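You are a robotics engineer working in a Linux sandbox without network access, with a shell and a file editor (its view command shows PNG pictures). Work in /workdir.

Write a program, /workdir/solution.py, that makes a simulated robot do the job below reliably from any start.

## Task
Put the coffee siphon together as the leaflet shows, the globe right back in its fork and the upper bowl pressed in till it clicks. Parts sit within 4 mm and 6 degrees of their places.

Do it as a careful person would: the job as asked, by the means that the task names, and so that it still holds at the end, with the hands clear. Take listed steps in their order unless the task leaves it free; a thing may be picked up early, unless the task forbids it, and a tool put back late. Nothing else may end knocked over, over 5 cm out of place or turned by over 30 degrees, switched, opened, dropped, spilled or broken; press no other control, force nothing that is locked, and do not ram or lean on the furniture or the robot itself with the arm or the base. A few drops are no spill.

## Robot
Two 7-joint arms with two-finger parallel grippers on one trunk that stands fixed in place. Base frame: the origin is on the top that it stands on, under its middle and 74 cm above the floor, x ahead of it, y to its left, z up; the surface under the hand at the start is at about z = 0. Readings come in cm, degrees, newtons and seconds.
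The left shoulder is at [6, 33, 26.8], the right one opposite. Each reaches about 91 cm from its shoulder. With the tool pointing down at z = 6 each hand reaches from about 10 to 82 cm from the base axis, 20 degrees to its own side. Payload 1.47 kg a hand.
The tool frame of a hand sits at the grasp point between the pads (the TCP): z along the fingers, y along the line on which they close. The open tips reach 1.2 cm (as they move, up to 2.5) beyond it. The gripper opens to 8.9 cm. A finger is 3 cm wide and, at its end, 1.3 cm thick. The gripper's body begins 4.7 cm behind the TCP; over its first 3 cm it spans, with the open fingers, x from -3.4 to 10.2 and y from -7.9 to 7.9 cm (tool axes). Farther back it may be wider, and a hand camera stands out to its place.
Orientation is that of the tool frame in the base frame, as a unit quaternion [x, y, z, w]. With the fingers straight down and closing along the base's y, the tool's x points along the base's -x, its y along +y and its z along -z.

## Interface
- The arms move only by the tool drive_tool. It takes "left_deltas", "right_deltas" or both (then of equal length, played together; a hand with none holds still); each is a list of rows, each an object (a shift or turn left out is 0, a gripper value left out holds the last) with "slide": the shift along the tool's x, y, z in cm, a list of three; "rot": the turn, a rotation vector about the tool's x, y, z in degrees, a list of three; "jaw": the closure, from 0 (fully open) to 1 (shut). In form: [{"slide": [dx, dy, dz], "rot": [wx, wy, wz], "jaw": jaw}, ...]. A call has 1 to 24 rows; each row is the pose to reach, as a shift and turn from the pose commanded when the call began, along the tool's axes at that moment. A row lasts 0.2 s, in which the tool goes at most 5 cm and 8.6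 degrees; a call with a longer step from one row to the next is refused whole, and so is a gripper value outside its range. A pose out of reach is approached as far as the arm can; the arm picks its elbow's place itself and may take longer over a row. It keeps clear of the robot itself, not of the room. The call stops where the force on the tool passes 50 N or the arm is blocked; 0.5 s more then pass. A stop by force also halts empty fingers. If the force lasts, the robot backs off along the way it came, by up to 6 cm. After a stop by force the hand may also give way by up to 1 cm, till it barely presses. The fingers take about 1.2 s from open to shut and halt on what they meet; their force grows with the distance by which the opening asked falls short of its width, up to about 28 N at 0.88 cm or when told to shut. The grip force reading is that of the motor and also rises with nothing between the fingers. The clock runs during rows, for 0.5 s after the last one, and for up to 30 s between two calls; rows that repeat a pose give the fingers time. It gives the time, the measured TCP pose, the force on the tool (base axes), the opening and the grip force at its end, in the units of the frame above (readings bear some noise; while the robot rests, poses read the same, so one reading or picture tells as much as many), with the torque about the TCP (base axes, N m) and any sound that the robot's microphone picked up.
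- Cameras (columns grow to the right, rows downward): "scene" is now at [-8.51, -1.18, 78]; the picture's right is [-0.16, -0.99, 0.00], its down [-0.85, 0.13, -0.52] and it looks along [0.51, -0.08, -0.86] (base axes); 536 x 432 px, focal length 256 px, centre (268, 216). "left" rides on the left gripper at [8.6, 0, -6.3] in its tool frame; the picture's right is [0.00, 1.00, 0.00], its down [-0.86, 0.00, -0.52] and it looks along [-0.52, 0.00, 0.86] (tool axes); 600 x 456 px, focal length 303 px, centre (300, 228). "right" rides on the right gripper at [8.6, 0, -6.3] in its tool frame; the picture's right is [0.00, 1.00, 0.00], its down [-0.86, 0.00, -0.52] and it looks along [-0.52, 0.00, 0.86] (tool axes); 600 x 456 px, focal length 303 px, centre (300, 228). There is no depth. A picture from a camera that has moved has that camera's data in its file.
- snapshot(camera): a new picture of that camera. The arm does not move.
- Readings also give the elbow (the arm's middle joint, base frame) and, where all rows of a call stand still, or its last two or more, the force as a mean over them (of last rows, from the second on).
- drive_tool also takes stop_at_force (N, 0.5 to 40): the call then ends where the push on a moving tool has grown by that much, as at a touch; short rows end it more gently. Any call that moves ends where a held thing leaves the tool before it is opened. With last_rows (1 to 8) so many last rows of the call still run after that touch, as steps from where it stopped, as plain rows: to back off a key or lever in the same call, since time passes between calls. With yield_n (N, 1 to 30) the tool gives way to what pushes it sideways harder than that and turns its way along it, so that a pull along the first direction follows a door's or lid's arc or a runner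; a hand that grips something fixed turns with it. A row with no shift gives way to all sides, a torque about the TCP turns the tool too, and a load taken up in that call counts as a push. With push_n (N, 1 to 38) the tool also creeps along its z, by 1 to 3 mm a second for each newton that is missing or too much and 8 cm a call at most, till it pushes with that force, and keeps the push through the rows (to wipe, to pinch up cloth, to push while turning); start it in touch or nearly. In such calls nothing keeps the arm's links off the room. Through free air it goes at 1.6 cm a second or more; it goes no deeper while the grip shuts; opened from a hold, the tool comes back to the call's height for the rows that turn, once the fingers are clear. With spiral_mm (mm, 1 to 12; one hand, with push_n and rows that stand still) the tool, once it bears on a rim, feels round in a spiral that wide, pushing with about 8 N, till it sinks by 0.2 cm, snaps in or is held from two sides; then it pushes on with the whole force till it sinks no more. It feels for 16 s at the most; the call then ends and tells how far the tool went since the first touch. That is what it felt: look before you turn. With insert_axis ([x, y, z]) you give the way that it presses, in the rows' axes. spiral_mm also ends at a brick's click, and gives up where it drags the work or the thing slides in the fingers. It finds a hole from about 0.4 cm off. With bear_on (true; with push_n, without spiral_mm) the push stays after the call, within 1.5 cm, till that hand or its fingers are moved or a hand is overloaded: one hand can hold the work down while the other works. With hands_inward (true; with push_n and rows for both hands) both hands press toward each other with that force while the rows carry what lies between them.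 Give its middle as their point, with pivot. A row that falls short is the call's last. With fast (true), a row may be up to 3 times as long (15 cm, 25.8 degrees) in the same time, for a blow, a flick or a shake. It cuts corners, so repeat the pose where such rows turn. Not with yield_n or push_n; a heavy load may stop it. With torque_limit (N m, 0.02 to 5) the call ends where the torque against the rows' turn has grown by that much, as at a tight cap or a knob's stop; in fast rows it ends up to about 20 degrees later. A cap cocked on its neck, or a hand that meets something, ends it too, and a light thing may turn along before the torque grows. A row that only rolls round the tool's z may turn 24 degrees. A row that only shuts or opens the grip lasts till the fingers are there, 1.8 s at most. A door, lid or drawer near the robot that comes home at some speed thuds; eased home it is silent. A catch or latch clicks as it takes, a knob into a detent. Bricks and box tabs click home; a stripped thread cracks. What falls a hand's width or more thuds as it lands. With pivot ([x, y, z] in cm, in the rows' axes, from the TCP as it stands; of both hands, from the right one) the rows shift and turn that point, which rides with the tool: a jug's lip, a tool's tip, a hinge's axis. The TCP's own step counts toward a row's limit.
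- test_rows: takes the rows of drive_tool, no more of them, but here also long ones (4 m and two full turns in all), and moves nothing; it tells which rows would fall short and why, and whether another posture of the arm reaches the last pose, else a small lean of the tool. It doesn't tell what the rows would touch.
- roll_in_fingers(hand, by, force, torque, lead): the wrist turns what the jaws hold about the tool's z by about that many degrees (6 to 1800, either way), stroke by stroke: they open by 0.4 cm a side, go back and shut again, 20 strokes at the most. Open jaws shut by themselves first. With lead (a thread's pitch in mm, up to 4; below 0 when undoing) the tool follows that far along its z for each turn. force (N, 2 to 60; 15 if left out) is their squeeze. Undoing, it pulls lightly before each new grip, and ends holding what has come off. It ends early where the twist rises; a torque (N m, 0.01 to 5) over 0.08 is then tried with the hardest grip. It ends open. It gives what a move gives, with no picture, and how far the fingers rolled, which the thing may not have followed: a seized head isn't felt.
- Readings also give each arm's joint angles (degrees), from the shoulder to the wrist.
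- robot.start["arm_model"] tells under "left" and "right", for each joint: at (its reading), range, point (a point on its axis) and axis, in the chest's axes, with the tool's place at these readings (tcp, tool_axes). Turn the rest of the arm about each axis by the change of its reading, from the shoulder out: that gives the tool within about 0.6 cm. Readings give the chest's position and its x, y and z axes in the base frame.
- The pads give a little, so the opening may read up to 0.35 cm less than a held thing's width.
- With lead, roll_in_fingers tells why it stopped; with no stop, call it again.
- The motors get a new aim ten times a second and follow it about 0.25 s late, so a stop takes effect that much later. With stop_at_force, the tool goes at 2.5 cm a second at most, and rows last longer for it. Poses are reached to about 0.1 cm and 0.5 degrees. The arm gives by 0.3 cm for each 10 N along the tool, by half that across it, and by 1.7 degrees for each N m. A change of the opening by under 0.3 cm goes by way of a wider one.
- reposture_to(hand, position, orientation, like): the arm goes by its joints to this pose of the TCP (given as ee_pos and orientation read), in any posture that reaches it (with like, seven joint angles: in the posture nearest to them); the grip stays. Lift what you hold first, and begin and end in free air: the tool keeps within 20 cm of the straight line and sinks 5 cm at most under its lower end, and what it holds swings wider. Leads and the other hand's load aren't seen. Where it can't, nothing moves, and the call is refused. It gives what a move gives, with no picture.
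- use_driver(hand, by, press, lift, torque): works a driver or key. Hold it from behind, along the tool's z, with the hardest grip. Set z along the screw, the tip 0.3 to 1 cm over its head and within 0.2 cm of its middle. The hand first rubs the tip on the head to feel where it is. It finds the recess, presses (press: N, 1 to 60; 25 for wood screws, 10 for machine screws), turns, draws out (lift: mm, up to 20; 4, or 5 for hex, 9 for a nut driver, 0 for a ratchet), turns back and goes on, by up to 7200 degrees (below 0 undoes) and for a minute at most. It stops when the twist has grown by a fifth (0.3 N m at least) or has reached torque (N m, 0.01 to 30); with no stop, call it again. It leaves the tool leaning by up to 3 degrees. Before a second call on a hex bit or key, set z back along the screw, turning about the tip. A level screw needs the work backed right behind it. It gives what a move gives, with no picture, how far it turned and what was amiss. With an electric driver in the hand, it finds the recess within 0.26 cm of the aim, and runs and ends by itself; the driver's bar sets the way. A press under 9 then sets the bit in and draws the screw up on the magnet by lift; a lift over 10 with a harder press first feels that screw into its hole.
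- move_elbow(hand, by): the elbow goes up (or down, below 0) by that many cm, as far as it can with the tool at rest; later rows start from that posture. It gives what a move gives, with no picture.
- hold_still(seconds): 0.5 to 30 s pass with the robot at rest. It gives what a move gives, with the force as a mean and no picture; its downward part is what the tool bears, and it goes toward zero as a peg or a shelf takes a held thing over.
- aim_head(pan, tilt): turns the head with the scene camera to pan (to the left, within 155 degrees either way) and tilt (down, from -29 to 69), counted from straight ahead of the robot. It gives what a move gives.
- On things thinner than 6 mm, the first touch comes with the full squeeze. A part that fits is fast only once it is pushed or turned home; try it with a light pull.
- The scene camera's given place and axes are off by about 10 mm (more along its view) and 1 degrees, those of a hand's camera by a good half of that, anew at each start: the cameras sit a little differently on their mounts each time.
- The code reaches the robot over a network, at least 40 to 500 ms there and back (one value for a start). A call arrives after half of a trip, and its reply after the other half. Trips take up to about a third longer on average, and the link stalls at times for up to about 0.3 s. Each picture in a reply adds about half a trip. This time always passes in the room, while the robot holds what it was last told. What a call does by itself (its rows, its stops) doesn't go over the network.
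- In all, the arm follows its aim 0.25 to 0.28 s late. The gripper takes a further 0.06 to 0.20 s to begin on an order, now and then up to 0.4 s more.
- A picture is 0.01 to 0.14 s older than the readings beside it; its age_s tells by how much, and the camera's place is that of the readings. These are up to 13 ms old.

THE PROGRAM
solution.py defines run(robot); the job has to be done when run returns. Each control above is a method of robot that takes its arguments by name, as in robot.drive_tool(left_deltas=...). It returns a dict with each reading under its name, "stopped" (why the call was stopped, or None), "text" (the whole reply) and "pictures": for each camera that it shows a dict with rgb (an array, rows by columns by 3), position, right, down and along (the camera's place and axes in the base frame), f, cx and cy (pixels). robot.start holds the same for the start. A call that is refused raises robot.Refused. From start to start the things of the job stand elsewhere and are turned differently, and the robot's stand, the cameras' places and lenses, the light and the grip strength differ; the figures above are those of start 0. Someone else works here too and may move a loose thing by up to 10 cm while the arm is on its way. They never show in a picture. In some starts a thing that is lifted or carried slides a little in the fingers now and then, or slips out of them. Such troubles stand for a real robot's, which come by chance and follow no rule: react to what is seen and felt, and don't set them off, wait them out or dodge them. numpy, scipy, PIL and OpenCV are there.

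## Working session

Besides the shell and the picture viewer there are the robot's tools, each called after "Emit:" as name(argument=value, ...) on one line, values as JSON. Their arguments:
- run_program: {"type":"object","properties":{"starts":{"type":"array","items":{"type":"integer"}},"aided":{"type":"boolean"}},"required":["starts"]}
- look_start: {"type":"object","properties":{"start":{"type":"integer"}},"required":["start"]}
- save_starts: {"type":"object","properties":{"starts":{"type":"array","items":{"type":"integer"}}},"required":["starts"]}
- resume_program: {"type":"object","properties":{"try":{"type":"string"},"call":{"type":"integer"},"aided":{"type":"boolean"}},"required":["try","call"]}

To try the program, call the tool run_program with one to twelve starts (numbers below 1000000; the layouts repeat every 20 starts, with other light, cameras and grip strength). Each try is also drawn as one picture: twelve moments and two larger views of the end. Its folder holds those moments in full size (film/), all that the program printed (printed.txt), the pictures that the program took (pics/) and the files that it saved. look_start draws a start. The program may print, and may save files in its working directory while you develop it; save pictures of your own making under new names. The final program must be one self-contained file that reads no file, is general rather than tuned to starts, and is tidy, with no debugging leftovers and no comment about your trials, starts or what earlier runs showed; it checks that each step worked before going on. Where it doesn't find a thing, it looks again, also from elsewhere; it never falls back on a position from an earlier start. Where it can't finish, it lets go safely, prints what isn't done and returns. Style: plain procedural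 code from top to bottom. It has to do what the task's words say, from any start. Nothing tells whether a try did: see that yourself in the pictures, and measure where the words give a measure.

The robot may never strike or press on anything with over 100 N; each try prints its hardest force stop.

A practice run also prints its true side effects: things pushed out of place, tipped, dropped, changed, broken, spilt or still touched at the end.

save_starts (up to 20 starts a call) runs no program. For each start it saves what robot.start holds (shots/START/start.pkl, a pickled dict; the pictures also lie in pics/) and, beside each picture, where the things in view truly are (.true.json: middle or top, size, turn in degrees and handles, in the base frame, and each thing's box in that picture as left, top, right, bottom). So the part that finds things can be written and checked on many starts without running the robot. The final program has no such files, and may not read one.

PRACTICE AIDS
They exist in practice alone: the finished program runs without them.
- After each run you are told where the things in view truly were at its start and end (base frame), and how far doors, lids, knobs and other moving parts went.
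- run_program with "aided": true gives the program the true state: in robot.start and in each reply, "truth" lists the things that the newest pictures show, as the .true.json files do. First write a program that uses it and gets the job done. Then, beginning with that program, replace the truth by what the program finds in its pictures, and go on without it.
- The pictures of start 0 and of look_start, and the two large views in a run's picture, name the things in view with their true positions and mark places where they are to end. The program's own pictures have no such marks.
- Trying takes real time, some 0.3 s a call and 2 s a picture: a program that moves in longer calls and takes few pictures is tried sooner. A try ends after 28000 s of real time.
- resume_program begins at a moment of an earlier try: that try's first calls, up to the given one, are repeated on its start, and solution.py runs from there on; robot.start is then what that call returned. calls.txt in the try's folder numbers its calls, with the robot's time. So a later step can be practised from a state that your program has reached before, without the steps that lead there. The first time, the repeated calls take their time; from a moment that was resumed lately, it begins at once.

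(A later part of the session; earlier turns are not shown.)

```bash
cd /workdir && grep -v "POSTURE\|recognise [a-z]* True 1\|REFUSED" runs/020_start47/printed.txt | cut -c1-200 | sed -n 12,62p; echo;  grep -v "POSTURE\|recognise [a-z]* True 1\|REFUSED" runs/020_start49/printed.txt | cut -c1-200 | head -24
```

```text
[98 t154 p18]   in_place burner True 2 burner:0.68/133 [-0.02  0.01  0.12] 1.8 err[-0.07 -0.11  0.07] tilt 1.8/0
[108 t174 p18] INSTALL globe real 271
[108 t174 p18]  take globe right cost 5.7 tilt -0 w 7.5
[113 t181 p19]   confirm globe:0.66/152 bowl:0.50/124 lid:0.00/0 [0.07 0.16 0.  ] err[ 0.13  0.08 -0.01] tilt 0.0/0
[116 t184 p20]   confirm globe:0.66/154 bowl:0.52/115 lid:0.00/0 [0. 0. 0.] err[ 0.14  0.08 -0.01] tilt 0.0/0
[119 t193 p20]   lifted w4.92 g20.7 F[-0.4, 0.4, -0.4] M[0.01, 0.05, -0.01] z20.14
[120 t195 p20]   brought 0.0 90 w4.92 g20.7 F[0.3, 0.1, -1.0] M[-0.05, -0.01, 0.01] z23.24
[131 t209 p23]   measure True 3 globe:0.57/274 stand:0.71/1051 slid [-0.06 -0.09  0.2   0.55] host [0.14 0.11 0.11] err[0.12 0.02 0.14] tilt 0.6/1
[140 t218 p25]   measure True 2 globe:0.69/169 stand:0.71/721 slid [-0.04 -0.04 -0.06 -0.5 ] host [ 0.02 -0.01  0.  ] err[0.13 0.09 0.12] tilt 0.5/1
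[145 t223 p25]     drive_tool right w4.92 g20.8 F[0.1, -0.6, 0.4] M[0.02, 0.01, 0.03] z19.19 stopped in row 4 (right hand): the force on the tool changed by as much as was asked; the  []
[146 t225 p25]   insert True w4.92 g20.5 F[-0.4, 0.0, 0.7] M[0.02, -0.02, 0.0] z19.19 off [-0.02 -0.03  0.02 -0.06  0.  ]
[152 t232 p27]   in_place globe True 2 globe:0.70/228 [0.15 0.02 0.01] 0.7 err[0.15 0.1  0.07] tilt 0.7/0
[157 t242 p27] INSTALL bowl real 375
[157 t242 p27]  take bowl right cost 4.6 tilt 75 w 8.4
[163 t254 p28]   confirm bowl:0.64/120 [0.36 0.25 0.01] err[ 0.12 -0.08  0.13] tilt 80.5/79
[166 t257 p29]   confirm bowl:0.64/100 [ 0.03 -0.04 -0.02] err[ 0.15 -0.12  0.11] tilt 79.9/79
[169 t265 p29]     drive_tool right w0.0 g13.3 F[0.9, 0.9, 0.2] M[-0.01, 0.02, -0.03] z9.37 stopped in row 7 (right hand): the held thing left the tool; the commanded pose is now the []
[170 t267 p29] ## Trouble: the bowl is no longer in the fingers.
[217 t324 p40]   in_place burner True 11 burner:0.53/487 [ 0.07 -0.01  0.03] 3.3 err[ 0.1  -0.12  0.09] tilt 3.3/0
[217 t324 p40]   in_place globe True 11 globe:0.69/521 [ 0.15 -0.02 -0.06] 0.6 err[ 0.08 -0.04  0.01] tilt 0.6/0
[217 t324 p40]   recognise bowl True 6 bowl:0.30/664
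[217 t324 p40] survey ['burner', 'globe'] burner[  8.2 -12.6   3.8]@0 globe[  8.4 -12.6  12.6]@0 stand[  6.2 -12.5   8.9]@0 rest[ 26.7 -27.3   5.2]@0 leaflet[48.9 13.9 13.3]@0 lid[8.  8.8 1.5]@0 rod[ 
[217 t324 p40] INSTALL bowl real 481
[217 t324 p40]  take bowl right cost 3.6 tilt 55 w 8.4
[223 t344 p41]   confirm bowl:0.59/128 [-0.1   0.07  0.04] err[ 0.02 -0.07  0.15] tilt 80.0/79
[226 t347 p42]   confirm bowl:0.56/128 [-0.03  0.02  0.01] err[-0.01 -0.05  0.16] tilt 79.7/79
[229 t355 p42]   lifted w5.96 g20.9 F[-0.4, 0.5, -0.7] M[0.06, 0.0, 0.02] z12.22
[232 t361 p42]   brought 0.4 15 w5.92 g19.6 F[0.2, -0.2, -0.5] M[0.02, -0.01, 0.01] z37.05
[249 t394 p45]   measure True 3 bowl:0.60/243 globe:0.65/157 slid [-0.1   0.   -0.03  1.19] host [-0.03 -0.07 -0.04] err[ 0.09 -0.11 -0.01] tilt 0.9/1
[256 t402 p47]   measure True 2 bowl:0.60/173 globe:0.63/158 slid [-0.01  0.    0.    0.16] host [ 0.1   0.04 -0.06] err[ 0.09 -0.08  0.01] tilt 0.4/0
[261 t409 p47]     drive_tool right w5.92 g19.9 F[-1.0, 0.2, -1.4] M[-0.03, -0.01, -0.02] z24.2 stopped in row 14 (right hand): the force on the tool changed by as much as was asked; the ['heard: snap
[263 t411 p47]     drive_tool right w5.92 g20.1 F[-0.2, -0.1, -2.0] M[-0.05, -0.01, 0.02] z24.2 None []
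[264 t412 p47]     drive_tool right w5.92 g20.0 F[0.1, -1.5, 3.7] M[0.03, 0.01, -0.01] z24.2 None []
[265 t413 p47]     drive_tool right w5.92 g19.9 F[-1.4, -1.0, 9.0] M[0.03, 0.09, 0.04] z24.17 None []
[266 t414 p47]     drive_tool right w5.92 g20.6 F[0.4, -0.1, -1.9] M[0.01, -0.02, 0.0] z24.23 None []
[266 t414 p47]   insert True w5.92 g20.6 F[0.4, -0.1, -1.9] M[0.01, -0.02, 0.0] z24.23 off [-0.09  0.07  0.12  0.17  0.29]
[272 t421 p49]   in_place bowl True 2 bowl:0.60/179 [ 0.2   0.13 -0.01] 1.0 err[ 0.25  0.06 -0.1 ] tilt 1.0/0
[281 t439 p49] INSTALL rod real 644
[281 t439 p49]  take rod right cost 4.3 tilt -0 w 3.9
[285 t445 p50]   confirm rod:0.65/56 [ 0.02 -0.03  0.  ] err[ 0.13 -0.05 -0.05] tilt 0.0/0
[288 t448 p51]   confirm rod:0.73/67 [-0.05  0.01  0.  ] err[ 0.07 -0.04 -0.05] tilt 0.0/0
[291 t456 p51]   lifted w1.25 g21.1 F[0.6, -0.2, -0.3] M[-0.02, 0.02, 0.01] z27.19
[294 t461 p51]   brought 0.0 45 w1.25 g21.1 F[-0.5, -0.1, 0.1] M[-0.03, -0.01, 0.0] z43.09
[312 t488 p54]   measure True 3 rod:0.25/258 bowl:0.60/301 slid [-0.06 -0.03  0.02  0.27] host [0.04 0.12 0.07] err[ 0.08  0.11 -0.02] tilt 0.2/0
[321 t500 p56]   measure True 2 rod:0.54/157 bowl:0.59/212 slid [ 0.05 -0.02 -0.07  0.08] host [-0.    0.02 -0.01] err[ 0.08 -0.04 -0.06] tilt 0.3/0
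[323 t505 p56]   insert True w1.25 g20.8 F[-0.2, 0.1, 0.0] M[0.01, 0.02, 0.04] z29.86 off [-0.1  -0.03 -1.12 -0.    0.11]
[329 t512 p58]   in_place rod True 2 rod:0.50/116 [ 0.11 -0.1  -0.06] 0.6 err[ 0.13 -0.04 -0.09] tilt 0.6/0
[331 t515 p58] ## Trouble: reposture_to was refused: it found no way there; nothing moved.
[360 t575 p65]   in_place burner True 7 burner:0.47/222 [ 0.08  0.06 -0.03] 2.2 err[ 0.08 -0.07  0.03] tilt 2.2/0
[360 t575 p65]   in_place globe False 7 globe:0.66/242 [0.38 0.02 0.06] 0.6 err[-0.01 -0.01  0.12] tilt 0.6/0
[360 t575 p65]   in_place bowl True 7 bowl:0.61/336 [-0.02  0.05 -0.16] 0.1 err[ 0.03  0.01 -0.1 ] tilt 0.1/0

[42 t62 p9] survey [] stand[ 39.2 -18.1   8.9]@0 rest[20.6  0.7  5.2]@0 leaflet[ 48.1 -59.2  13.3]@0 burner[56.8 -7.5  2.3]@0 lid[47.8  4.   1.5]@0 globe[ 62.1 -22.7   5.6]@0 bowl[25.1  5.4  2.7]@83 r
[42 t62 p9] INSTALL burner real 72
[42 t62 p9]  take burner left cost 7.1 tilt 42 w 7.5
[47 t79 p10]   confirm burner:0.81/96 globe:0.66/101 lid:0.89/10 [-0.08  0.12 -0.  ] err[-0.03 -0.03 -0.  ] tilt 0.0/0
[50 t83 p11]   confirm burner:0.80/92 globe:0.71/105 lid:0.00/0 [-0.02  0.01 -0.  ] err[-0.05 -0.02 -0.  ] tilt 0.0/0
[53 t92 p11]   lifted w4.83 g26.9 F[0.5, -0.4, -1.2] M[0.0, 0.03, -0.02] z11.5
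[54 t94 p11]     reposture_to left w0.0 g22.6 F[0.6, 0.9, 0.8] M[0.02, -0.01, 0.02] z10.2 stopped (left hand): the held thing left the tool; the commanded pose is now the measured  []
[55 t97 p11] ## Trouble: the burner is no longer in the fingers.
[97 t160 p20]   recognise burner True 6 burner:0.44/261
[97 t160 p20] survey [] stand[ 39.2 -18.1   8.9]@0 rest[20.6  0.7  5.2]@0 leaflet[ 48.1 -59.2  13.3]@0 globe[ 62.1 -22.7   5.6]@0 bowl[25.1  5.4  2.6]@83 lid[47.8  4.   1.5]@0 rod[16.8  3.2 12. ]@0 bu
[97 t160 p20] INSTALL burner real 184
[97 t160 p20]  take burner right cost 6.3 tilt 42 w 7.5
[101 t174 p21]    confirm raised burner:0.33/94 lid:0.83/36
[101 t174 p21] ## Trouble: the burner is not where it was.
[144 t242 p30]   recognise burner False 1 burner:0.50/396
[144 t242 p30]   recognise burner False 6 burner:0.47/265
[185 t310 p39]   recognise burner True 6 burner:0.44/495
[185 t310 p39] survey [] stand[ 39.2 -18.1   8.8]@0 rest[20.6  0.7  5.2]@0 leaflet[ 48.1 -59.2  13.3]@0 globe[ 62.1 -22.7   5.6]@0 bowl[25.1  5.4  2.7]@83 lid[47.8  4.   1.5]@0 rod[16.9  3.2 12. ]@0 b
[185 t310 p39] INSTALL burner real 353
[185 t310 p39]  take burner left cost 7.3 tilt 42 w 7.5
[191 t326 p40]    confirm raised burner:0.33/93 lid:0.81/50
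[191 t326 p40] ## Trouble: the burner is not where it was.
[234 t391 p49] survey [] stand[ 39.2 -18.1   8.8]@0 rest[20.6  0.7  5.2]@0 leaflet[ 48.1 -59.2  13.3]@0 globe[ 62.1 -22.7   5.6]@0 burner[46.6 -7.7  3.4]@6 rod[16.9  3.2 12. ]@0 lid[47.8  4.   1.5]@0 
[234 t391 p49] INSTALL burner real 444
```

```bash
cd /workdir && ls && ls src dev runs | head -100 && wc -l src/*.py && cat build.sh && cat dev/dbg.py
```

```text
build.sh
dev
pics
runs
shots
solution.py
src
start0
tab.py
dev:
base.py
dbg.py
dims_out.txt
dims_src.txt
e1.py
e2.py
e2lib.py
e3.py
ed.py
ev.py
kin.py
load.py
meas.py
mkref.py
mont.py
names.py
ortho.py
r_data.py
r_phys.py
rect.py
ref.pkl
rp.py
t_det.py
t_dims.py
t_fit.py
t_leaf.py
t_mock.py
t_mock2.py
t_plan.py
t_pp.py
t_why.py
truth.py

runs:
002_start1
003_start0
004_start0
005_start0
006_start16
007_start0
008_start13
008_start16
008_start2
009_start20
009_start21
009_start23
009_start24
009_start25
009_start26
009_start27
009_start28
009_start29
010_start30
010_start31
010_start32
010_start34
010_start35
010_start37
010_start38
010_start39
011_start2
012_start17
013_start17
014_start17
015_start17
016_start42
017_start42
018_start40
018_start41
018_start43
018_start44
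019_start44
020_start45
020_start46
020_start47
020_start48
020_start49
020_start50
020_start51
020_start52
020_start53
020_start54
020_start55
020_start63

src:
a_geom.py
b_shapes.py
c_robot.py
d_fit.py
d_search.py
e_move.py
f_plan.py
g_look.py
h_steps.py
  197 src/a_geom.py
   45 src/b_shapes.py
  299 src/c_robot.py
  186 src/d_fit.py
  170 src/d_search.py
  149 src/e_move.py
  232 src/f_plan.py
  119 src/g_look.py
  271 src/h_steps.py
 1668 total
#!/bin/bash
cd /workdir; cat src/[a-z]_*.py > solution.py
[ "$1" = dbg ] && cat dev/dbg.py >> solution.py
[ -n "$2" ] && echo "RESUME='$2'" >> solution.py
[ -n "$3" ] && echo "UNTIL='$3'" >> solution.py
python3 -c "exec(open('/workdir/solution.py').read())" && wc -l solution.py


# ======== DEV ONLY
import pickle,time,builtins
np.set_printoptions(precision=2,suppress=True,linewidth=200,legacy='1.25')
NAMES={'siphon stand':'stand','spirit burner':'burner','glass globe':'globe','filter rod':'rod','siphon lid':'lid','upper bowl':'bowl','leaflet':'leaflet','wooden bowl rest':'rest'}
TRUTH={};N=[0];LAST=[0];LOG=[];T0=time.time();VERB=[0]
def P(*a): builtins.print(f"[{N[0]} t{state['reading']['time_s']:.0f} p{len(LOG)}]",*a,flush=True)
def print(*a):
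    P('##',*a)
    if 'Trouble' in a[0]: save(f't{N[0]}')
def rd(h):
    r=state['reading']; return f"w{r[h+'_gripper_width']} g{r[h+'_grip_force']} F{r[h+'_force']} M{r[h+'_moment']} z{r[h+'_ee_pos'][2]}"
def txt(r): return [l for l in r['text'].split('\n') if l and not l.startswith(('left_','right_','chest','head','time','left joints','right joints','stopped'))]
_call=call
def call(control,**a):
    try: r=_call(control,**a)
    except Trouble as e:
        h=a.get('hand')
        if h:
            q=np.linspace(joints(h),a['like'],15); T=chain(h,q)[0][:,:3,3]; u=unit(T[-1]-T[0])
            P('REFUSED',h,joints(h).round(),np.round(a['like']),f'sink {min(T[0,2],T[-1,2])-T[:,2].min():.1f} dev {np.linalg.norm(np.cross(T-T[0],u),axis=1).max():.1f} self {arm_gap(h,q,{}).min():.1f}',T[0],T[-1],str(e)[25:120])
        raise
    finally: pass
    N[0]+=1; LAST[0]=r
    for t in r.get('truth') or []: TRUTH[NAMES.get(t['name'],t['name'])]=t
    if control=='reposture_to' and abs(joints(a['hand'])-a['like']).max()>12: P('POSTURE off',a['hand'],joints(a['hand']).round(),np.round(a['like']))
    h=a.get('hand') or ('left' if 'left_deltas' in a else 'right')
    if control in('drive_tool','reposture_to','hold_still') and (r.get('stopped') or txt(r) or VERB[0]): P('   ',control,h,rd(h),str(r.get('stopped'))[:90],txt(r))
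    return r
_look=look
def look(c):
    p=_look(c); q=dict(p); q['image']=None; q['rgb']=cv2.imencode('.png',LAST[0]['pictures'][c]['rgb'])[1]
    LOG.append(dict(pic=q,things=dict(state['things']),truth=dict(TRUTH),held=state['held'],errors=dict(state['errors']),done=list(state['done']),reading={k:v for k,v in state['reading'].items() if k not in('pictures','text')})); return p
def tr(n,T=None):
    if n not in TRUTH or (T is None and n not in state['things']): return ''
    t=TRUTH[n]; T=state['things'][n] if T is None else T
    return f"err{centre_of(n,T)-np.array(t['centre'])} tilt {angle_between(T[:3,2],UP):.1f}/{t['tilt']}"
SUP=[None]
_fit=fit
def fit(*a,**k):
    r=_fit(*a,**k); SUP[0]=r; return r
def sup(): return ' '.join(f'{n}:{s:.2f}/{c:.0f}' for n,(s,c) in SUP[0][1].items())
def wrap(name,before=None,after=None):
    f=globals()[name]
    def g(*a,**k):
        b=before(*a,**k) if before else None
        try: r=f(*a,**k)
        except Trouble as e:
            if name in('confirm','measure'): P('  ',name,'raised',sup())
            raise
        if after: after(r,b,*a,**k)
        return r
    globals()[name]=g
def tilt_of(p): return np.degrees(np.arctan2(-p[0,2],-p[2,2]))
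def save(tag): pickle.dump({k:v for k,v in state.items() if k!='robot'},open(f'state_{tag}.pkl','wb'))
wrap('survey',None,lambda r,b:P('survey',state['done'],' '.join(f"{n}{centre_of(n,T).round(1)}@{angle_between(T[:3,2],UP):.0f}" for n,T in state['things'].items()),f'real {time.time()-T0:.0f}'))
wrap('install',lambda n:(P('INSTALL',n,f'real {time.time()-T0:.0f}'),save(N[0])))
wrap('take',lambda n,pl:pl and P(' take',n,pl[0][1],f"cost {pl[0][0]:.1f} tilt {tilt_of(pl[0][2]['pose']):.0f} w {pl[0][3][2]:.1f}"),lambda r,b,n,pl:P('  lifted',rd(state['held'][0])))
wrap('confirm',lambda p,n:state['things'][n],lambda r,b,p,n:P('  confirm',sup(),centre_of(n,state['things'][n])-centre_of(n,b),tr(n)))
wrap('bring',None,lambda r,b,w:P('  brought',f'{r[0][0]:.1f}',r[0][2] if np.isscalar(r[0][2]) else r[0][2][:3,3],rd(state['held'][0])))
wrap('measure',lambda p,first:(state['held'][2],state['things'][HOST[state['held'][1]]]),lambda r,b,p,first:P('  measure',r,len(p),sup(),'slid',to_twist(state['held'][2]@inverse(b[0]))[[0,1,2,4]] if 0 else to_twist(inverse(b[0])@state['held'][2])[[0,1,2,4]],'host',(state['things'][HOST[state['held'][1]]]-b[1])[:3,3],tr(state['held'][1])))
wrap('insert',None,lambda r,b,spin:P('  insert',r,rd(state['held'][0]),'off',to_twist(inverse(way_in(state['held'][1],state['held'][2],spin)[3])@state['things'][state['held'][1]])[:5]))
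wrap('in_place',None,lambda r,b,p,n:P('  in_place',n,r,len(p),sup(),centre_of(n,SUP[0][0][n])-centre_of(n,seat(n)),f"{angle_between(SUP[0][0][n][:3,2],UP):.1f}",tr(n,SUP[0][0][n])))
wrap('press_home',lambda h:VERB.__setitem__(0,1),lambda r,b,h:VERB.__setitem__(0,0))
wrap('move_aside',None,lambda r,b,*a:P(' aside',a,r))
wrap('recognise',None,lambda r,b,p,n,c,*a:(not r or state['troubles']) and c and P('  recognise',n,r,len(c),sup()))
_run=run
def run(robot):
    try:
        if RESUME:
            state.update(pickle.load(open(RESUME,'rb')),robot=robot,reading=robot.start,sounds=[]); N[0]=int(RESUME.split('_')[-1][:-4].lstrip('t')); state['troubles']=0; T_0=[0]
            while state['troubles']<MOST_TROUBLES:
                try:
                    if state['troubles']>T_0[0] or '_t' in RESUME.split('/')[-1] : clear_hands(); survey()
                    for n in PARTS[len(state['done']):]: install(n); (n==UNTIL) and 1/0
                    break
                except Trouble as e: print(f'Trouble: {e}'); state['troubles']+=1
                except ZeroDivisionError: break
        else: _run(robot)
    finally:
        pickle.dump(LOG,open('log.pkl','wb')); P(f'real {time.time()-T0:.0f}')
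RESUME=None;UNTIL=None
MOST_TROUBLES=5
```

```bash
cd /workdir && cat src/a_geom.py src/b_shapes.py src/c_robot.py
```

```text
"""Assemble a coffee siphon: burner, globe, upper bowl, filter rod, lid.

Lengths are in cm, angles in degrees, forces in N. Poses are 4 x 4 matrices in the base frame.
"""
import re

import cv2
import numpy as np
from scipy.ndimage import map_coordinates
from scipy.spatial import ConvexHull
from scipy.spatial.transform import Rotation

HANDS = ("left", "right")
UP = np.array([0.0, 0.0, 1.0])

# What is known at the moment: the robot's readings, the things' poses, the cameras' errors.
state = {}


class Trouble(Exception):
    """A step did not go as planned."""


# ---------------------------------------------------------------- poses

def unit(v):
    v = np.asarray(v, float)
    return v / np.maximum(np.linalg.norm(v, axis=-1, keepdims=True), 1e-9)


def shift(x=0.0, y=0.0, z=0.0):
    T = np.eye(4)
    T[:3, 3] = x, y, z
    return T


def turn(x=0.0, y=0.0, z=0.0):
    T = np.eye(4)
    T[:3, :3] = Rotation.from_rotvec([x, y, z], degrees=True).as_matrix()
    return T


def inverse(T):
    return np.linalg.inv(T)


def apply(T, points):
    return points @ np.swapaxes(T[..., :3, :3], -1, -2) + T[..., None, :3, 3]


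def from_twist(d):
    return shift(*d[:3]) @ turn(*d[3:])


def to_twist(T):
    return np.r_[T[:3, 3], Rotation.from_matrix(T[:3, :3]).as_rotvec(degrees=True)]


def angle_between(a, b):
    return np.degrees(np.arccos(np.clip(np.sum(unit(a) * unit(b), -1), -1, 1)))


def polyline(poses, step, angle):
    """The poses with as many put in between as keep the steps within the given sizes."""
    out = [poses[0]]
    for a, b in zip(poses, poses[1:]):
        d = to_twist(inverse(a) @ b)
        n = max(1, int(np.ceil(max(np.linalg.norm(d[:3]) / step, np.linalg.norm(d[3:]) / angle) - 1e-6)))
        out += [a @ from_twist(d * k / n) for k in range(1, n + 1)]
    return np.array(out)


# ---------------------------------------------------------------- shapes

DARK, WARM, PALE, GLASS, STEEL = range(5)


def distance_field(outline):
    """Signed distance to a flat outline: a grid, the place of its first cell and the cells' size."""
    low, high = outline.min(0) - 8, outline.max(0) + 8
    cell = (high - low).max() / 700
    size = ((high - low) / cell).astype(int)
    inside = np.zeros((size[1], size[0]), np.uint8)
    cv2.fillPoly(inside, [np.round((outline - low) / cell * 16).astype(np.int32)], 1, shift=4)
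    out, into = (cv2.distanceTransform(m, cv2.DIST_L2, cv2.DIST_MASK_PRECISE) for m in (1 - inside, inside))
    return (out - np.maximum(into - 1, 0)) * cell, low, cell


def sides(outline):
    """Start, span and outward normal of each side of a counter-clockwise outline."""
    span = np.roll(outline, -1, 0) - outline
    return outline, span, unit(span[:, ::-1] * [1, -1])


def spread(length, gap=0.35):
    n = max(1, int(round(length / gap)))
    return (np.arange(n) + 0.5) / n


def lathe(profile, colour, at=np.eye(4)):
    """A turned part from its (radius, height) profile.

    Each row of its edges is a point, the edge's direction and the normals of the two faces.
    """
    start, span, normal = sides(np.array(profile, float))

    def revolve(v, a):
        return np.stack([v[0] * np.cos(a), v[0] * np.sin(a), v[1] + 0 * a], 1)

    edges = []
    facets, half = np.arange(48) * np.pi / 24, np.pi / 48
    for i, (p, d, n) in enumerate(zip(start, span, normal)):
        if p[0] > 0 and normal[i - 1] @ d < 0:
            a = spread(max(2 * np.pi * p[0], 8)) * 2 * np.pi
            edges.append(np.stack([revolve(p, a), revolve((1, 0), a + np.pi / 2),
                                   revolve(normal[i - 1], a), revolve(n, a)], 1))
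        if max(p[0], p[0] + d[0]) > 0 and abs(d[1]) > 0.12:
            for t in spread(np.linalg.norm(d)):
                edges.append(np.stack([revolve(p + t * d, facets), revolve(unit(d), facets),
                                       revolve(n, facets - half), revolve(n, facets + half)], 1))
    whole = np.r_[start, start[::-1] * [-1, 1]] if start[0, 0] == 0 else start
    return {"field": distance_field(whole), "heights": None, "edges": np.concatenate(edges),
            "at": at, "colour": colour}


def prism(outline, low, high, colour, at=np.eye(4)):
    """A flat part from its outline and the heights of its two faces."""
    start, span, normal = sides(np.array(outline, float))
    edges = []
    for i, (p, d, n) in enumerate(zip(start, span, normal)):
        for z, face in ((low, -UP), (high, UP)):
            edges += [[[*(p + t * d), z], [*unit(d), 0], [*n, 0], face] for t in spread(np.linalg.norm(d))]
        if normal[i - 1] @ d < 0:
            edges += [[[*p, low + t * (high - low)], UP, [*normal[i - 1], 0], [*n, 0]]
                      for t in spread(high - low)]
    return {"field": distance_field(start), "heights": (low, high), "edges": np.array(edges, float),
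            "at": at, "colour": colour}


def block(x0, x1, y0, y1, z0, z1, colour, at=np.eye(4)):
    return prism([(x0, y0), (x1, y0), (x1, y1), (x0, y1)], z0, z1, colour, at)


def arc(x, y, radius, first, last, n=7):
    return [(x + radius * np.cos(a), y + radius * np.sin(a)) for a in np.radians(np.linspace(first, last, n))]


def mirrored(half):
    return half + [(x, -y) for x, y in half[::-1] if abs(y) > 1e-6]


def shape(*parts):
    edges = []
    for part in parts:
        e = part["edges"] @ part["at"][:3, :3].T
        e[:, 0] += part["at"][:3, 3]
        edges.append(e)
        part["from"] = inverse(part["at"])
    counts = [len(e) for e in edges]
    edges = np.concatenate(edges)
    return {"parts": parts, "edges": edges, "box": (edges[:, 0].min(0), edges[:, 0].max(0)),
            "colour": np.repeat([p["colour"] for p in parts], counts)}


def shape_distance(name, points, opaque_only=False):
    """Signed distance from points, given in a thing's own frame, to its surface."""
    best = np.full(len(points), 99.0)
    for part in SHAPES[name]["parts"]:
        if opaque_only and part["colour"] == GLASS:
            continue
        x, y, z = apply(part["from"], points).T
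        (grid, low, cell), heights = part["field"], part["heights"]
        u, v = (x, y) if heights else (np.hypot(x, y), z)
        u, v = (u - low[0]) / cell + 0.5, (v - low[1]) / cell + 0.5
        col, row = np.clip(u, 0, grid.shape[1] - 1), np.clip(v, 0, grid.shape[0] - 1)
        d = grid[row.astype(int), col.astype(int)] + np.maximum(abs(u - col), abs(v - row)) * cell
        if heights:
            h = np.maximum(heights[0] - z, z - heights[1])
            d = np.where((d > 0) & (h > 0), np.hypot(d, h), np.maximum(d, h))
        best = np.minimum(best, d)
    return best


def distance(things, points, reach=6.0, opaque_only=False):
    """Distance from each point to the nearest of the things; beyond reach it may be too small."""
    best = np.full(len(points), 99.0)
    for name, T in things.items():
        local = apply(inverse(T), points)
        low, high = SHAPES[name]["box"]
        d = np.linalg.norm(np.maximum(np.maximum(low - local, local - high), 0), axis=1)
        near = d < np.minimum(reach, np.maximum(best, 1e-3))
        if near.any():
            d[near] = shape_distance(name, local[near], opaque_only)
        best = np.minimum(best, d)
    return best


# The stand's frame lies under its ring, with x out of the fork; a part's lies at its lower end.
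BASE_TOP, RING_TOP, FORK_TOP, COLLAR_LOW, GLOBE_TOP = 1.4, 1.95, 16.55, 9.65, 11.2
BOWL_SEAT, BOWL_RIM, REST_TOP, LID_SEAT = 9.5, 19.5, 10.4, 0.7
ROD_SEAT, ROD_TOP, ROD_SUNK = 4.5, 12.3, 1.4
ROD_IN_REST = shift(4.5, 0, REST_TOP - ROD_SEAT)
PARTS = ("burner", "globe", "bowl", "rod", "lid")
FIXTURES = ("stand", "rest", "leaflet")
BOARD = shift(9.63, 0, 0.58) @ turn(y=-30)

SHAPES = {
    "stand": shape(
        prism(mirrored(arc(4.15, 3.22, 3.05, 0, 95) + arc(-8.15, 2.14, 3.05, 95, 180)), 0, BASE_TOP, DARK),
        lathe([(2.7, BASE_TOP), (3.1, BASE_TOP), (3.1, 1.85), (3, RING_TOP), (2.8, RING_TOP), (2.7, 1.85)], STEEL),
        lathe([(0, BASE_TOP), (0.56, BASE_TOP), (0.56, 4.5), (0.85, 4.5), (1.3, 6), (1.3, 13), (0.88, 15), (0.56, 15),
               (0.56, 16.8), (0.85, 16.95), (0.85, 17.4), (0.65, 17.7), (0, 17.7)], STEEL, shift(-8.2)),
        prism(mirrored(arc(0, 0, 1.97, 180, 90) + [(2.65, 1.97), (3.4, 2.3), (3.4, 3), (-1.8, 3), (-4.2, 1.1),
                                                   (-9.45, 1.1)]), FORK_TOP - 0.6, FORK_TOP, STEEL)),
    "burner": shape(
        lathe([(0, 0), (2.3, 0), (2.48, 0.18), (2.48, 2.4), (2.32, 2.62), (1.15, 3.23), (1.15, 3.6), (0.62, 3.6),
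               (0.62, 4), (0.4, 4), (0.4, 4.4), (0.22, 4.6), (0, 4.6)], WARM)),
    "globe": shape(
        lathe([(1.65, COLLAR_LOW), (2.46, COLLAR_LOW), (2.46, GLOBE_TOP), (1.65, GLOBE_TOP)], DARK),
        lathe([(0, 0)] + arc(0, 3.8, 3.88, -77, 63, 14) + [(1.76, COLLAR_LOW), (0, COLLAR_LOW)], GLASS)),
    "bowl": shape(
        lathe([(0, 7.75), (1.3, 7.75), (1.55, 8.35), (1.58, BOWL_SEAT), (2.08, BOWL_SEAT), (2.08, 10.2), (0, 10.2)],
              DARK),
        lathe([(0, 0), (0.58, 0), (0.58, 7.75), (0, 7.75)], GLASS),
        lathe([(0, 10.2), (1.2, 10.2), (2.58, 11.25), (2.92, 12.6), (2.92, BOWL_RIM), (0, BOWL_RIM)], GLASS)),
    "rod": shape(
        lathe([(0, 0), (0.3, 0), (0.3, ROD_SEAT), (0.85, 4.7), (1.03, 5.3), (0.72, 6.3), (0.43, 6.8), (0.45, 10),
               (0.67, 10.6), (0.65, 12.1), (0.5, ROD_TOP), (0, ROD_TOP)], PALE)),
    "lid": shape(
        lathe([(0, 0), (2.3, 0), (2.58, LID_SEAT), (3.05, LID_SEAT), (3.07, 0.95), (2.9, 1.08), (0.72, 1.3),
               (0.88, 1.85), (0.88, 2.95), (0.75, 3.1), (0, 3.1)], DARK)),
    "rest": shape(
        block(-7.6, 7.6, -4, 4, 0, 0.6, WARM), block(-7, 7, -3.2, 3.2, 8.65, REST_TOP, WARM),
        block(-7, -6, -3.2, 3.2, 0.6, 8.65, WARM), block(6, 7, -3.2, 3.2, 0.6, 8.65, WARM)),
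    "leaflet": shape(
        block(-0.2, 0, -21, 21, 0, 30, PALE, BOARD), block(-9.65, 9.65, -21, 21, 0, 0.5, PALE),
        *[prism([(-8.5, 0.5), (9, 0.5), (-2.5, 20)], y - 0.15, y + 0.15, PALE, turn(x=90)) for y in (-14, 14)]),
    "unseen": shape(
        prism(mirrored([(100, 90), (-30, 90), (-30, 34)] + arc(6, 33, 16, 175, -175, 16) + [(-30, 32)]), 0, 27, PALE)),
}


# ---------------------------------------------------------------- the robot's body

OPEN = 8.9
ELBOW_RANGE = (15, 165)


def tip_depth(width):
    """How far the fingertips reach beyond the TCP at this opening."""
    return np.sqrt(5.5 ** 2 - (width / 2 - 0.9) ** 2) - 3.0


def box_balls(x0, x1, y0, y1, z0, z1, gap=1.3):
    """Balls (x, y, z, radius) that fill a box, with bare points along its edges."""
    low, high = np.minimum([x0, y0, z0], [x1, y1, z1]), np.maximum([x0, y0, z0], [x1, y1, z1])
    r = (high - low).min() / 2
    core = np.meshgrid(*[np.linspace(a + r, b - r, int(np.ceil((b - a - 2 * r) / (1.3 * r) - 1e-6)) + 1)
                         for a, b in zip(low, high)])
    grid = np.stack(np.meshgrid(*[np.linspace(a, b, int(np.ceil((b - a) / gap)) + 1)
                                  for a, b in zip(low, high)]), -1).reshape(-1, 3)
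    rim = grid[(np.isclose(grid, low) | np.isclose(grid, high)).sum(1) >= 2]
    return np.r_[np.stack([*core, 0 * core[0] + r], -1).reshape(-1, 4), np.c_[rim, np.zeros(len(rim))]]


def finger_balls(width):
    y, z = width / 2, tip_depth(width)
    one = np.r_[box_balls(-1.55, 1.55, y, y + 1.3, z - 4.3, z, 1.1),
                [[0, y + 1.1, z - 5, 1.2], [0, y + 1.9, z - 6.1, 1.3]]]
    return np.r_[one, one * [1, -1, 1, 1]]


PALM = np.r_[
    box_balls(-2.7, 2.7, -4.9, 4.9, -10.1, -4.7, 2.5),
    [[0, y, z, 3.5] for y in (-1.8, 0, 1.8) for z in (-10, -12.3)],
    [[0, 0, z, 3.9] for z in (-15, -17.5, -20)],
    [[0, s * y, z, 0.9] for s in (-1, 1) for y, z in ((6.2, -4.6), (6.9, -5.5), (7.5, -6.6), (6.2, -7.3))],
    box_balls(-5.9, -3.4, -1.7, 1.7, -11.8, -8, 2),
    box_balls(7.2, 10.4, -1.5, 1.5, -9, -5.8, 1.7),
    [[x, 0, z, 0.8] for x, z in ((4, -11.6), (5.2, -10.8), (6.4, -10))],
]


def hand_balls(width):
    return np.r_[finger_balls(width), PALM]


def thing_balls(name):
    """Bare points on the surface of a thing that is carried."""
    points = SHAPES[name]["edges"][:, 0]
    _, keep = np.unique(np.round(points / 1.2), axis=0, return_index=True)
    return np.c_[points[keep], np.zeros(len(keep))]


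def moved(T, balls):
    points = apply(T, balls[:, :3])
    return np.concatenate([points, np.broadcast_to(balls[:, 3:], points.shape[:-1] + (1,))], -1)


def arm_model(given, chest):
    """An arm's model in the base frame, with each joint's turn as three matrices: 1, sine and 1 - cosine."""
    points, axes = np.array(given["point"]) + chest, unit(given["axis"])
    K = np.zeros((7, 4, 4))
    K[:, :3, :3] = np.cross(np.eye(3), axes[:, None])
    K[:, :3, 3] = np.cross(points, axes)
    tool = shift(*(given["tcp"] + chest))
    tool[:3, :3] = Rotation.from_matrix(np.array(given["tool_axes"]).T).as_matrix()
    limits = np.array(given["range"], float) + [4, -4]
    limits[3] = ELBOW_RANGE
    return {"at": np.array(given["at"]), "K": K, "tool": tool, "limits": limits.T,
            "lines": np.stack([np.c_[points, np.ones(7)], np.c_[axes, np.zeros(7)]], 2)}


def chain(hand, q):
    """Tool poses, joint points and joint axes for a stack of postures."""
    model = state["arms"][hand]
    a = np.radians(np.atleast_2d(q) - model["at"])[..., None, None]
    frames = np.eye(4) + np.sin(a) * model["K"] + (1 - np.cos(a)) * (model["K"] @ model["K"])
    for i in range(1, 7):
        frames[:, i] = frames[:, i - 1] @ frames[:, i]
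    lines = frames @ model["lines"]
    return frames[:, 6] @ model["tool"], lines[..., :3, 0], lines[..., :3, 1]


def arm_balls(T, points, axes):
    """Balls round the upper arm (the first 7), the elbow and forearm (9) and the wrist (the last 6)."""
    shoulder, top, elbow, wrist, flange = (points[:, i] for i in (1, 2, 3, 4, 6))
    upper, fore = top - shoulder, axes[:, 4] * np.sign(np.sum(axes[:, 4] * (elbow - wrist), 1))[:, None]
    knee, head = (wrist + 22 * fore + elbow) / 2, flange - 9.7 * T[:, :3, 2]
    balls = [(shoulder + f * upper + s * 6 * axes[:, 1], 5.8) for f in (0.1, 0.3) for s in (-1, 1)]
    balls += [(shoulder + f * upper, 6.5) for f in (0.5, 0.7, 0.9)]
    balls += [(p + s * 5 * axes[:, 3], 5.3) for p in (elbow, knee) for s in (-1, 1)]
    balls += [(wrist + d * fore, r) for d, r in ((24, 6), (19, 5), (14, 5), (10, 6), (6, 7))]
    balls += [(wrist + s * 3.5 * axes[:, 5], 4.4) for s in (-1, 1)]
    balls += [(p, 4.2) for p in (head, head - 2 * T[:, :3, 2], head + 3 * T[:, :3, 2], (head + wrist) / 2)]
    centres, radii = zip(*balls)
    return np.dstack([np.stack(centres, 1), np.tile(radii, (len(T), 1))])


def column_balls(hand):
    x, y, z = state["arms"][hand]["lines"][0, :3, 0]
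    return np.array([[x, y, h, 6.3] for h in np.linspace(0, z, 7)])


MAST = np.array([[0, 0, 2, 5.8], [0, 0, 6, 5.5], [2.5, 0, 10, 3.2]]
                + [[-0.11 * z, 0, z, 3.0] for z in range(10, 72, 3)] + [[-8, 0, 78, 10]], float)
ROUGH_HAND = np.array([[0, -4, -1, 3.5], [0, 4, -1, 3.5], [0, -3.5, -6.5, 5], [0, 3.5, -6.5, 5],
                       [0, 0, -12, 6.3], [0, 0, -18, 4.5], [8.5, 0, -7.5, 3]])


def body_balls(hand):
    """One arm with its hand and column, as it stands now and in the postures that are booked for it."""
    frames = chain(hand, [joints(hand), *state["booked"].get(hand, [])])
    return np.concatenate([*arm_balls(*frames), *moved(frames[0], ROUGH_HAND), column_balls(hand)])


def carried_balls(hand):
    """A hand, with the part that it may hold, in the tool's frame."""
    balls = hand_balls(opening(hand))
    if state["held"] and state["held"][0] == hand:
        _, name, hold = state["held"]
        return np.r_[balls, moved(inverse(hold), thing_balls(name))]
    return balls


def other(hand):
    return HANDS[hand == "left"]


def joints(hand):
    return np.array(state["reading"][hand + "_joint angles"], float)


def tool_pose(hand):
    T = shift(*state["reading"][hand + "_ee_pos"])
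    T[:3, :3] = Rotation.from_quat(state["reading"][hand + "_orientation"]).as_matrix()
    return T


def opening(hand):
    return state["reading"][hand + "_gripper_width"]


def solve_arm(hand, poses, seeds, rounds=40):
    """Postures for a stack of tool poses, each from its seed, and which of them reach their pose."""
    q, (low, high) = np.array(seeds, float), state["arms"][hand]["limits"]
    poses = np.broadcast_to(poses, (len(q), 4, 4))
    busy = np.arange(len(q))
    for _ in range(rounds):
        T, points, axes = chain(hand, q[busy])
        twist = Rotation.from_matrix(poses[busy, :3, :3] @ T[:, :3, :3].transpose(0, 2, 1)).as_rotvec()
        error = np.c_[poses[busy, :3, 3] - T[:, :3, 3], 20 * twist]
        J = np.concatenate([np.cross(axes, T[:, None, :3, 3] - points), 20 * axes], 2)
        step = np.degrees(J @ np.linalg.solve(J.transpose(0, 2, 1) @ J + 2 * np.eye(6), error[..., None]))[..., 0]
        step /= np.maximum(1, abs(step).max(1, keepdims=True) / 25)
        q[busy] = np.clip(q[busy] + step, low, high)
        busy = busy[np.linalg.norm(error, axis=1) > 0.05]
        if not len(busy):
            break
    return q, ~np.isin(np.arange(len(q)), busy)


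def seed_postures(hand, poses, rng):
    """Random postures with the elbow up and the arm turned toward each pose."""
    n, (shoulder, axis) = len(poses), state["arms"][hand]["lines"][0, :3].T
    way = poses[:, :3, 3] - 20 * poses[:, :3, 2] - shoulder
    q = rng.uniform([-45, -40, -50, 50, -170, -40, -170], [45, 40, 50, 140, 170, 140, 170], (n, 7))
    q[:, 0] += np.degrees(np.arctan2(way[:, 1], way[:, 0])) * axis[2]
    return np.clip(q, *state["arms"][hand]["limits"])


# ---------------------------------------------------------------- clearances

def world_gap(balls, things, reach=3.0):
    """Least gap of each set of balls to the things and the table."""
    flat = balls.reshape(-1, 4)
    gap = np.minimum(distance(things, flat[:, :3], reach + flat[:, 3]), flat[:, 2]) - flat[:, 3]
    return gap.reshape(balls.shape[:-1]).min(-1)


def balls_gap(a, b):
    """Least gap between two sets of balls, or between those of two stacks of sets."""
    p, q = a[..., :3], b[..., :3]
    squared = np.sum(p * p, -1)[..., None] + np.sum(q * q, -1)[..., None, :] - 2 * p @ np.swapaxes(q, -1, -2)
    return (np.sqrt(abs(squared)) - a[..., :, None, 3] - b[..., None, :, 3]).min((-1, -2))


def arm_gap(hand, q, things):
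    """Least gap of each posture's links to the things, and of its links and hand to the robot."""
    frames = chain(hand, q)
    arm, rough = arm_balls(*frames), moved(frames[0], ROUGH_HAND)
    end = np.concatenate([arm[:, -6:], rough], 1)
    return np.min([world_gap(arm, things), balls_gap(arm, MAST),
                   balls_gap(rough, MAST) + 1,
                   balls_gap(np.concatenate([arm, rough], 1), body_balls(other(hand))) - 1,
                   balls_gap(end, column_balls(hand)), balls_gap(end, arm[:, :7]) + 1,
                   balls_gap(rough, arm[:, 7:13]) + 2], 0)


def follow(hand, q, path):
    """The postures along a stack of tool paths, from the first ones on, and which paths are kept to."""
    postures, good = [q], np.ones(len(q), bool)
    for k in range(1, path.shape[1]):
        q, reached = solve_arm(hand, path[:, k], q, 8)
        good &= reached & (abs(q - postures[-1]).max(1) < 22)
        postures.append(q)
    return np.stack(postures, 1), good


def rank_postures(hand, paths, things, near, tries=10):
    """Ways for the arm along tool paths of equal length: (cost, path's index, postures), the best first."""
    rng = np.random.default_rng(state["plans"])
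    state["plans"] += 1
    index = np.repeat(np.arange(len(paths)), tries)
    seeds = seed_postures(hand, paths[index, 0], rng)
    seeds[::tries] = near
    q, good = solve_arm(hand, paths[index, 0], seeds)
    if good.any():
        good[good] = arm_gap(hand, q[good], things) > 1
    if not good.any():
        return []
    q, kept = follow(hand, q[good], paths[index[good]])
    q, index = q[kept], index[good][kept]
    if not len(q):
        return []
    gap = arm_gap(hand, q.reshape(-1, 7), things).reshape(len(q), -1).min(1)
    low, high = state["arms"][hand]["limits"]
    slack = np.minimum(q - low, high - q).min((1, 2))
    bend = abs(q[:, :, 5]).min(1)
    elbow = chain(hand, q[:, -1])[1][:, 3, 2]
    cost = (np.maximum(4 - gap, 0) + np.maximum(20 - slack, 0) / 7 + np.maximum(20 - bend, 0) / 10
            + np.maximum(50 - elbow, 0) / 8 + abs(q[:, 0] - near).sum(1) / 200)
    return [(cost[i], index[i], q[i]) for i in np.argsort(cost) if gap[i] > 1 and slack[i] > 1]


def joint_route(hand, start, goal, things, load, attempts):
    """A free route in joint space for the arm with these balls at its tool, or None.

    Where the straight one is blocked, a tree is grown from each end in so many attempts.
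    """
    def room(q):
        balls = moved(chain(hand, q)[0], load)
        return np.min([world_gap(balls, things) - 2.5, arm_gap(hand, q, things) - 2,
                       balls_gap(balls[:, ::12], np.r_[MAST, column_balls(hand), body_balls(other(hand))]) - 1], 0)

    ends = np.array([start, goal])
    excused = np.maximum(-room(ends), 0) + 0.1

    def advance(a, b):
        """The last posture on the straight way from a to b before anything comes too near."""
        q = np.linspace(a, b, int(abs(b - a).max() / 2) + 2)
        excuse = (excused * np.clip(1.3 - abs(q[:, None] - ends).max(2) / 15, 0, 1)).max(1)
        for first in range(1, len(q), 12):
            blocked = np.flatnonzero(room(q[first:first + 12]) + excuse[first:first + 12] < 0)
            if len(blocked):
                return q[max(first + blocked[0] - 3, 0)]
        return b

    if advance(start, goal) is goal:
        return [start, goal]
    if not attempts:
        return None
    rng, lifts = np.random.default_rng(state["plans"]), np.repeat([10, 22], 2)
    seeds = start + rng.uniform(0, 1, (attempts, 1)) * (goal - start) + rng.normal(0, 15, (attempts, 7))
    seeds[:4] = start, goal, start, goal
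    poses = chain(hand, seeds)[0]
    poses[:4, 2, 3] += lifts
    poses[4:, :3, 3] += rng.uniform(0.2, 1, (attempts - 4, 1)) * (
        rng.uniform([20, -35, 25], [60, 35, 60], (attempts - 4, 3)) - poses[4:, :3, 3])
    trees = [[[start]], [[goal]]]
    for attempt, target in enumerate(solve_arm(hand, poses, seeds, 12)[0]):
        grown, fixed = trees[attempt % 2], trees[1 - attempt % 2]
        branch = min(grown, key=lambda b: np.linalg.norm(b[-1] - target))
        node = advance(branch[-1], target)
        if abs(node - branch[-1]).max() < 3:
            continue
        grown.append(branch + [node])
        branch = min(fixed, key=lambda b: np.linalg.norm(b[-1] - node))
        reached = advance(branch[-1], node)
        if reached is node:
            left = (grown[-1] + branch[::-1])[::-1 if attempt % 2 else 1]
            route = [left.pop(0)]
            while left:
                k = next(k for k in range(len(left))[::-1] if k == 0 or advance(route[-1], left[k]) is left[k])
                route, left = route + [left[k]], left[k + 1:]
            return route
        fixed.append(branch + [reached])
    return None


def first_route(options, things):
    """Of (cost, hand, posture, balls at the tool), the best first, one that can be reached: (index, route)."""
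    near_best = [k for k, option in enumerate(options[:10]) if option[0] < options[0][0] + 1]
    for k, attempts in [(k, 0) for k in near_best] + [(k, 60) for k in range(min(len(options), 8))]:
        _, hand, posture, load = options[k]
        route = joint_route(hand, joints(hand), posture, things, load, attempts)
        if route:
            return k, route
    return None, None
```

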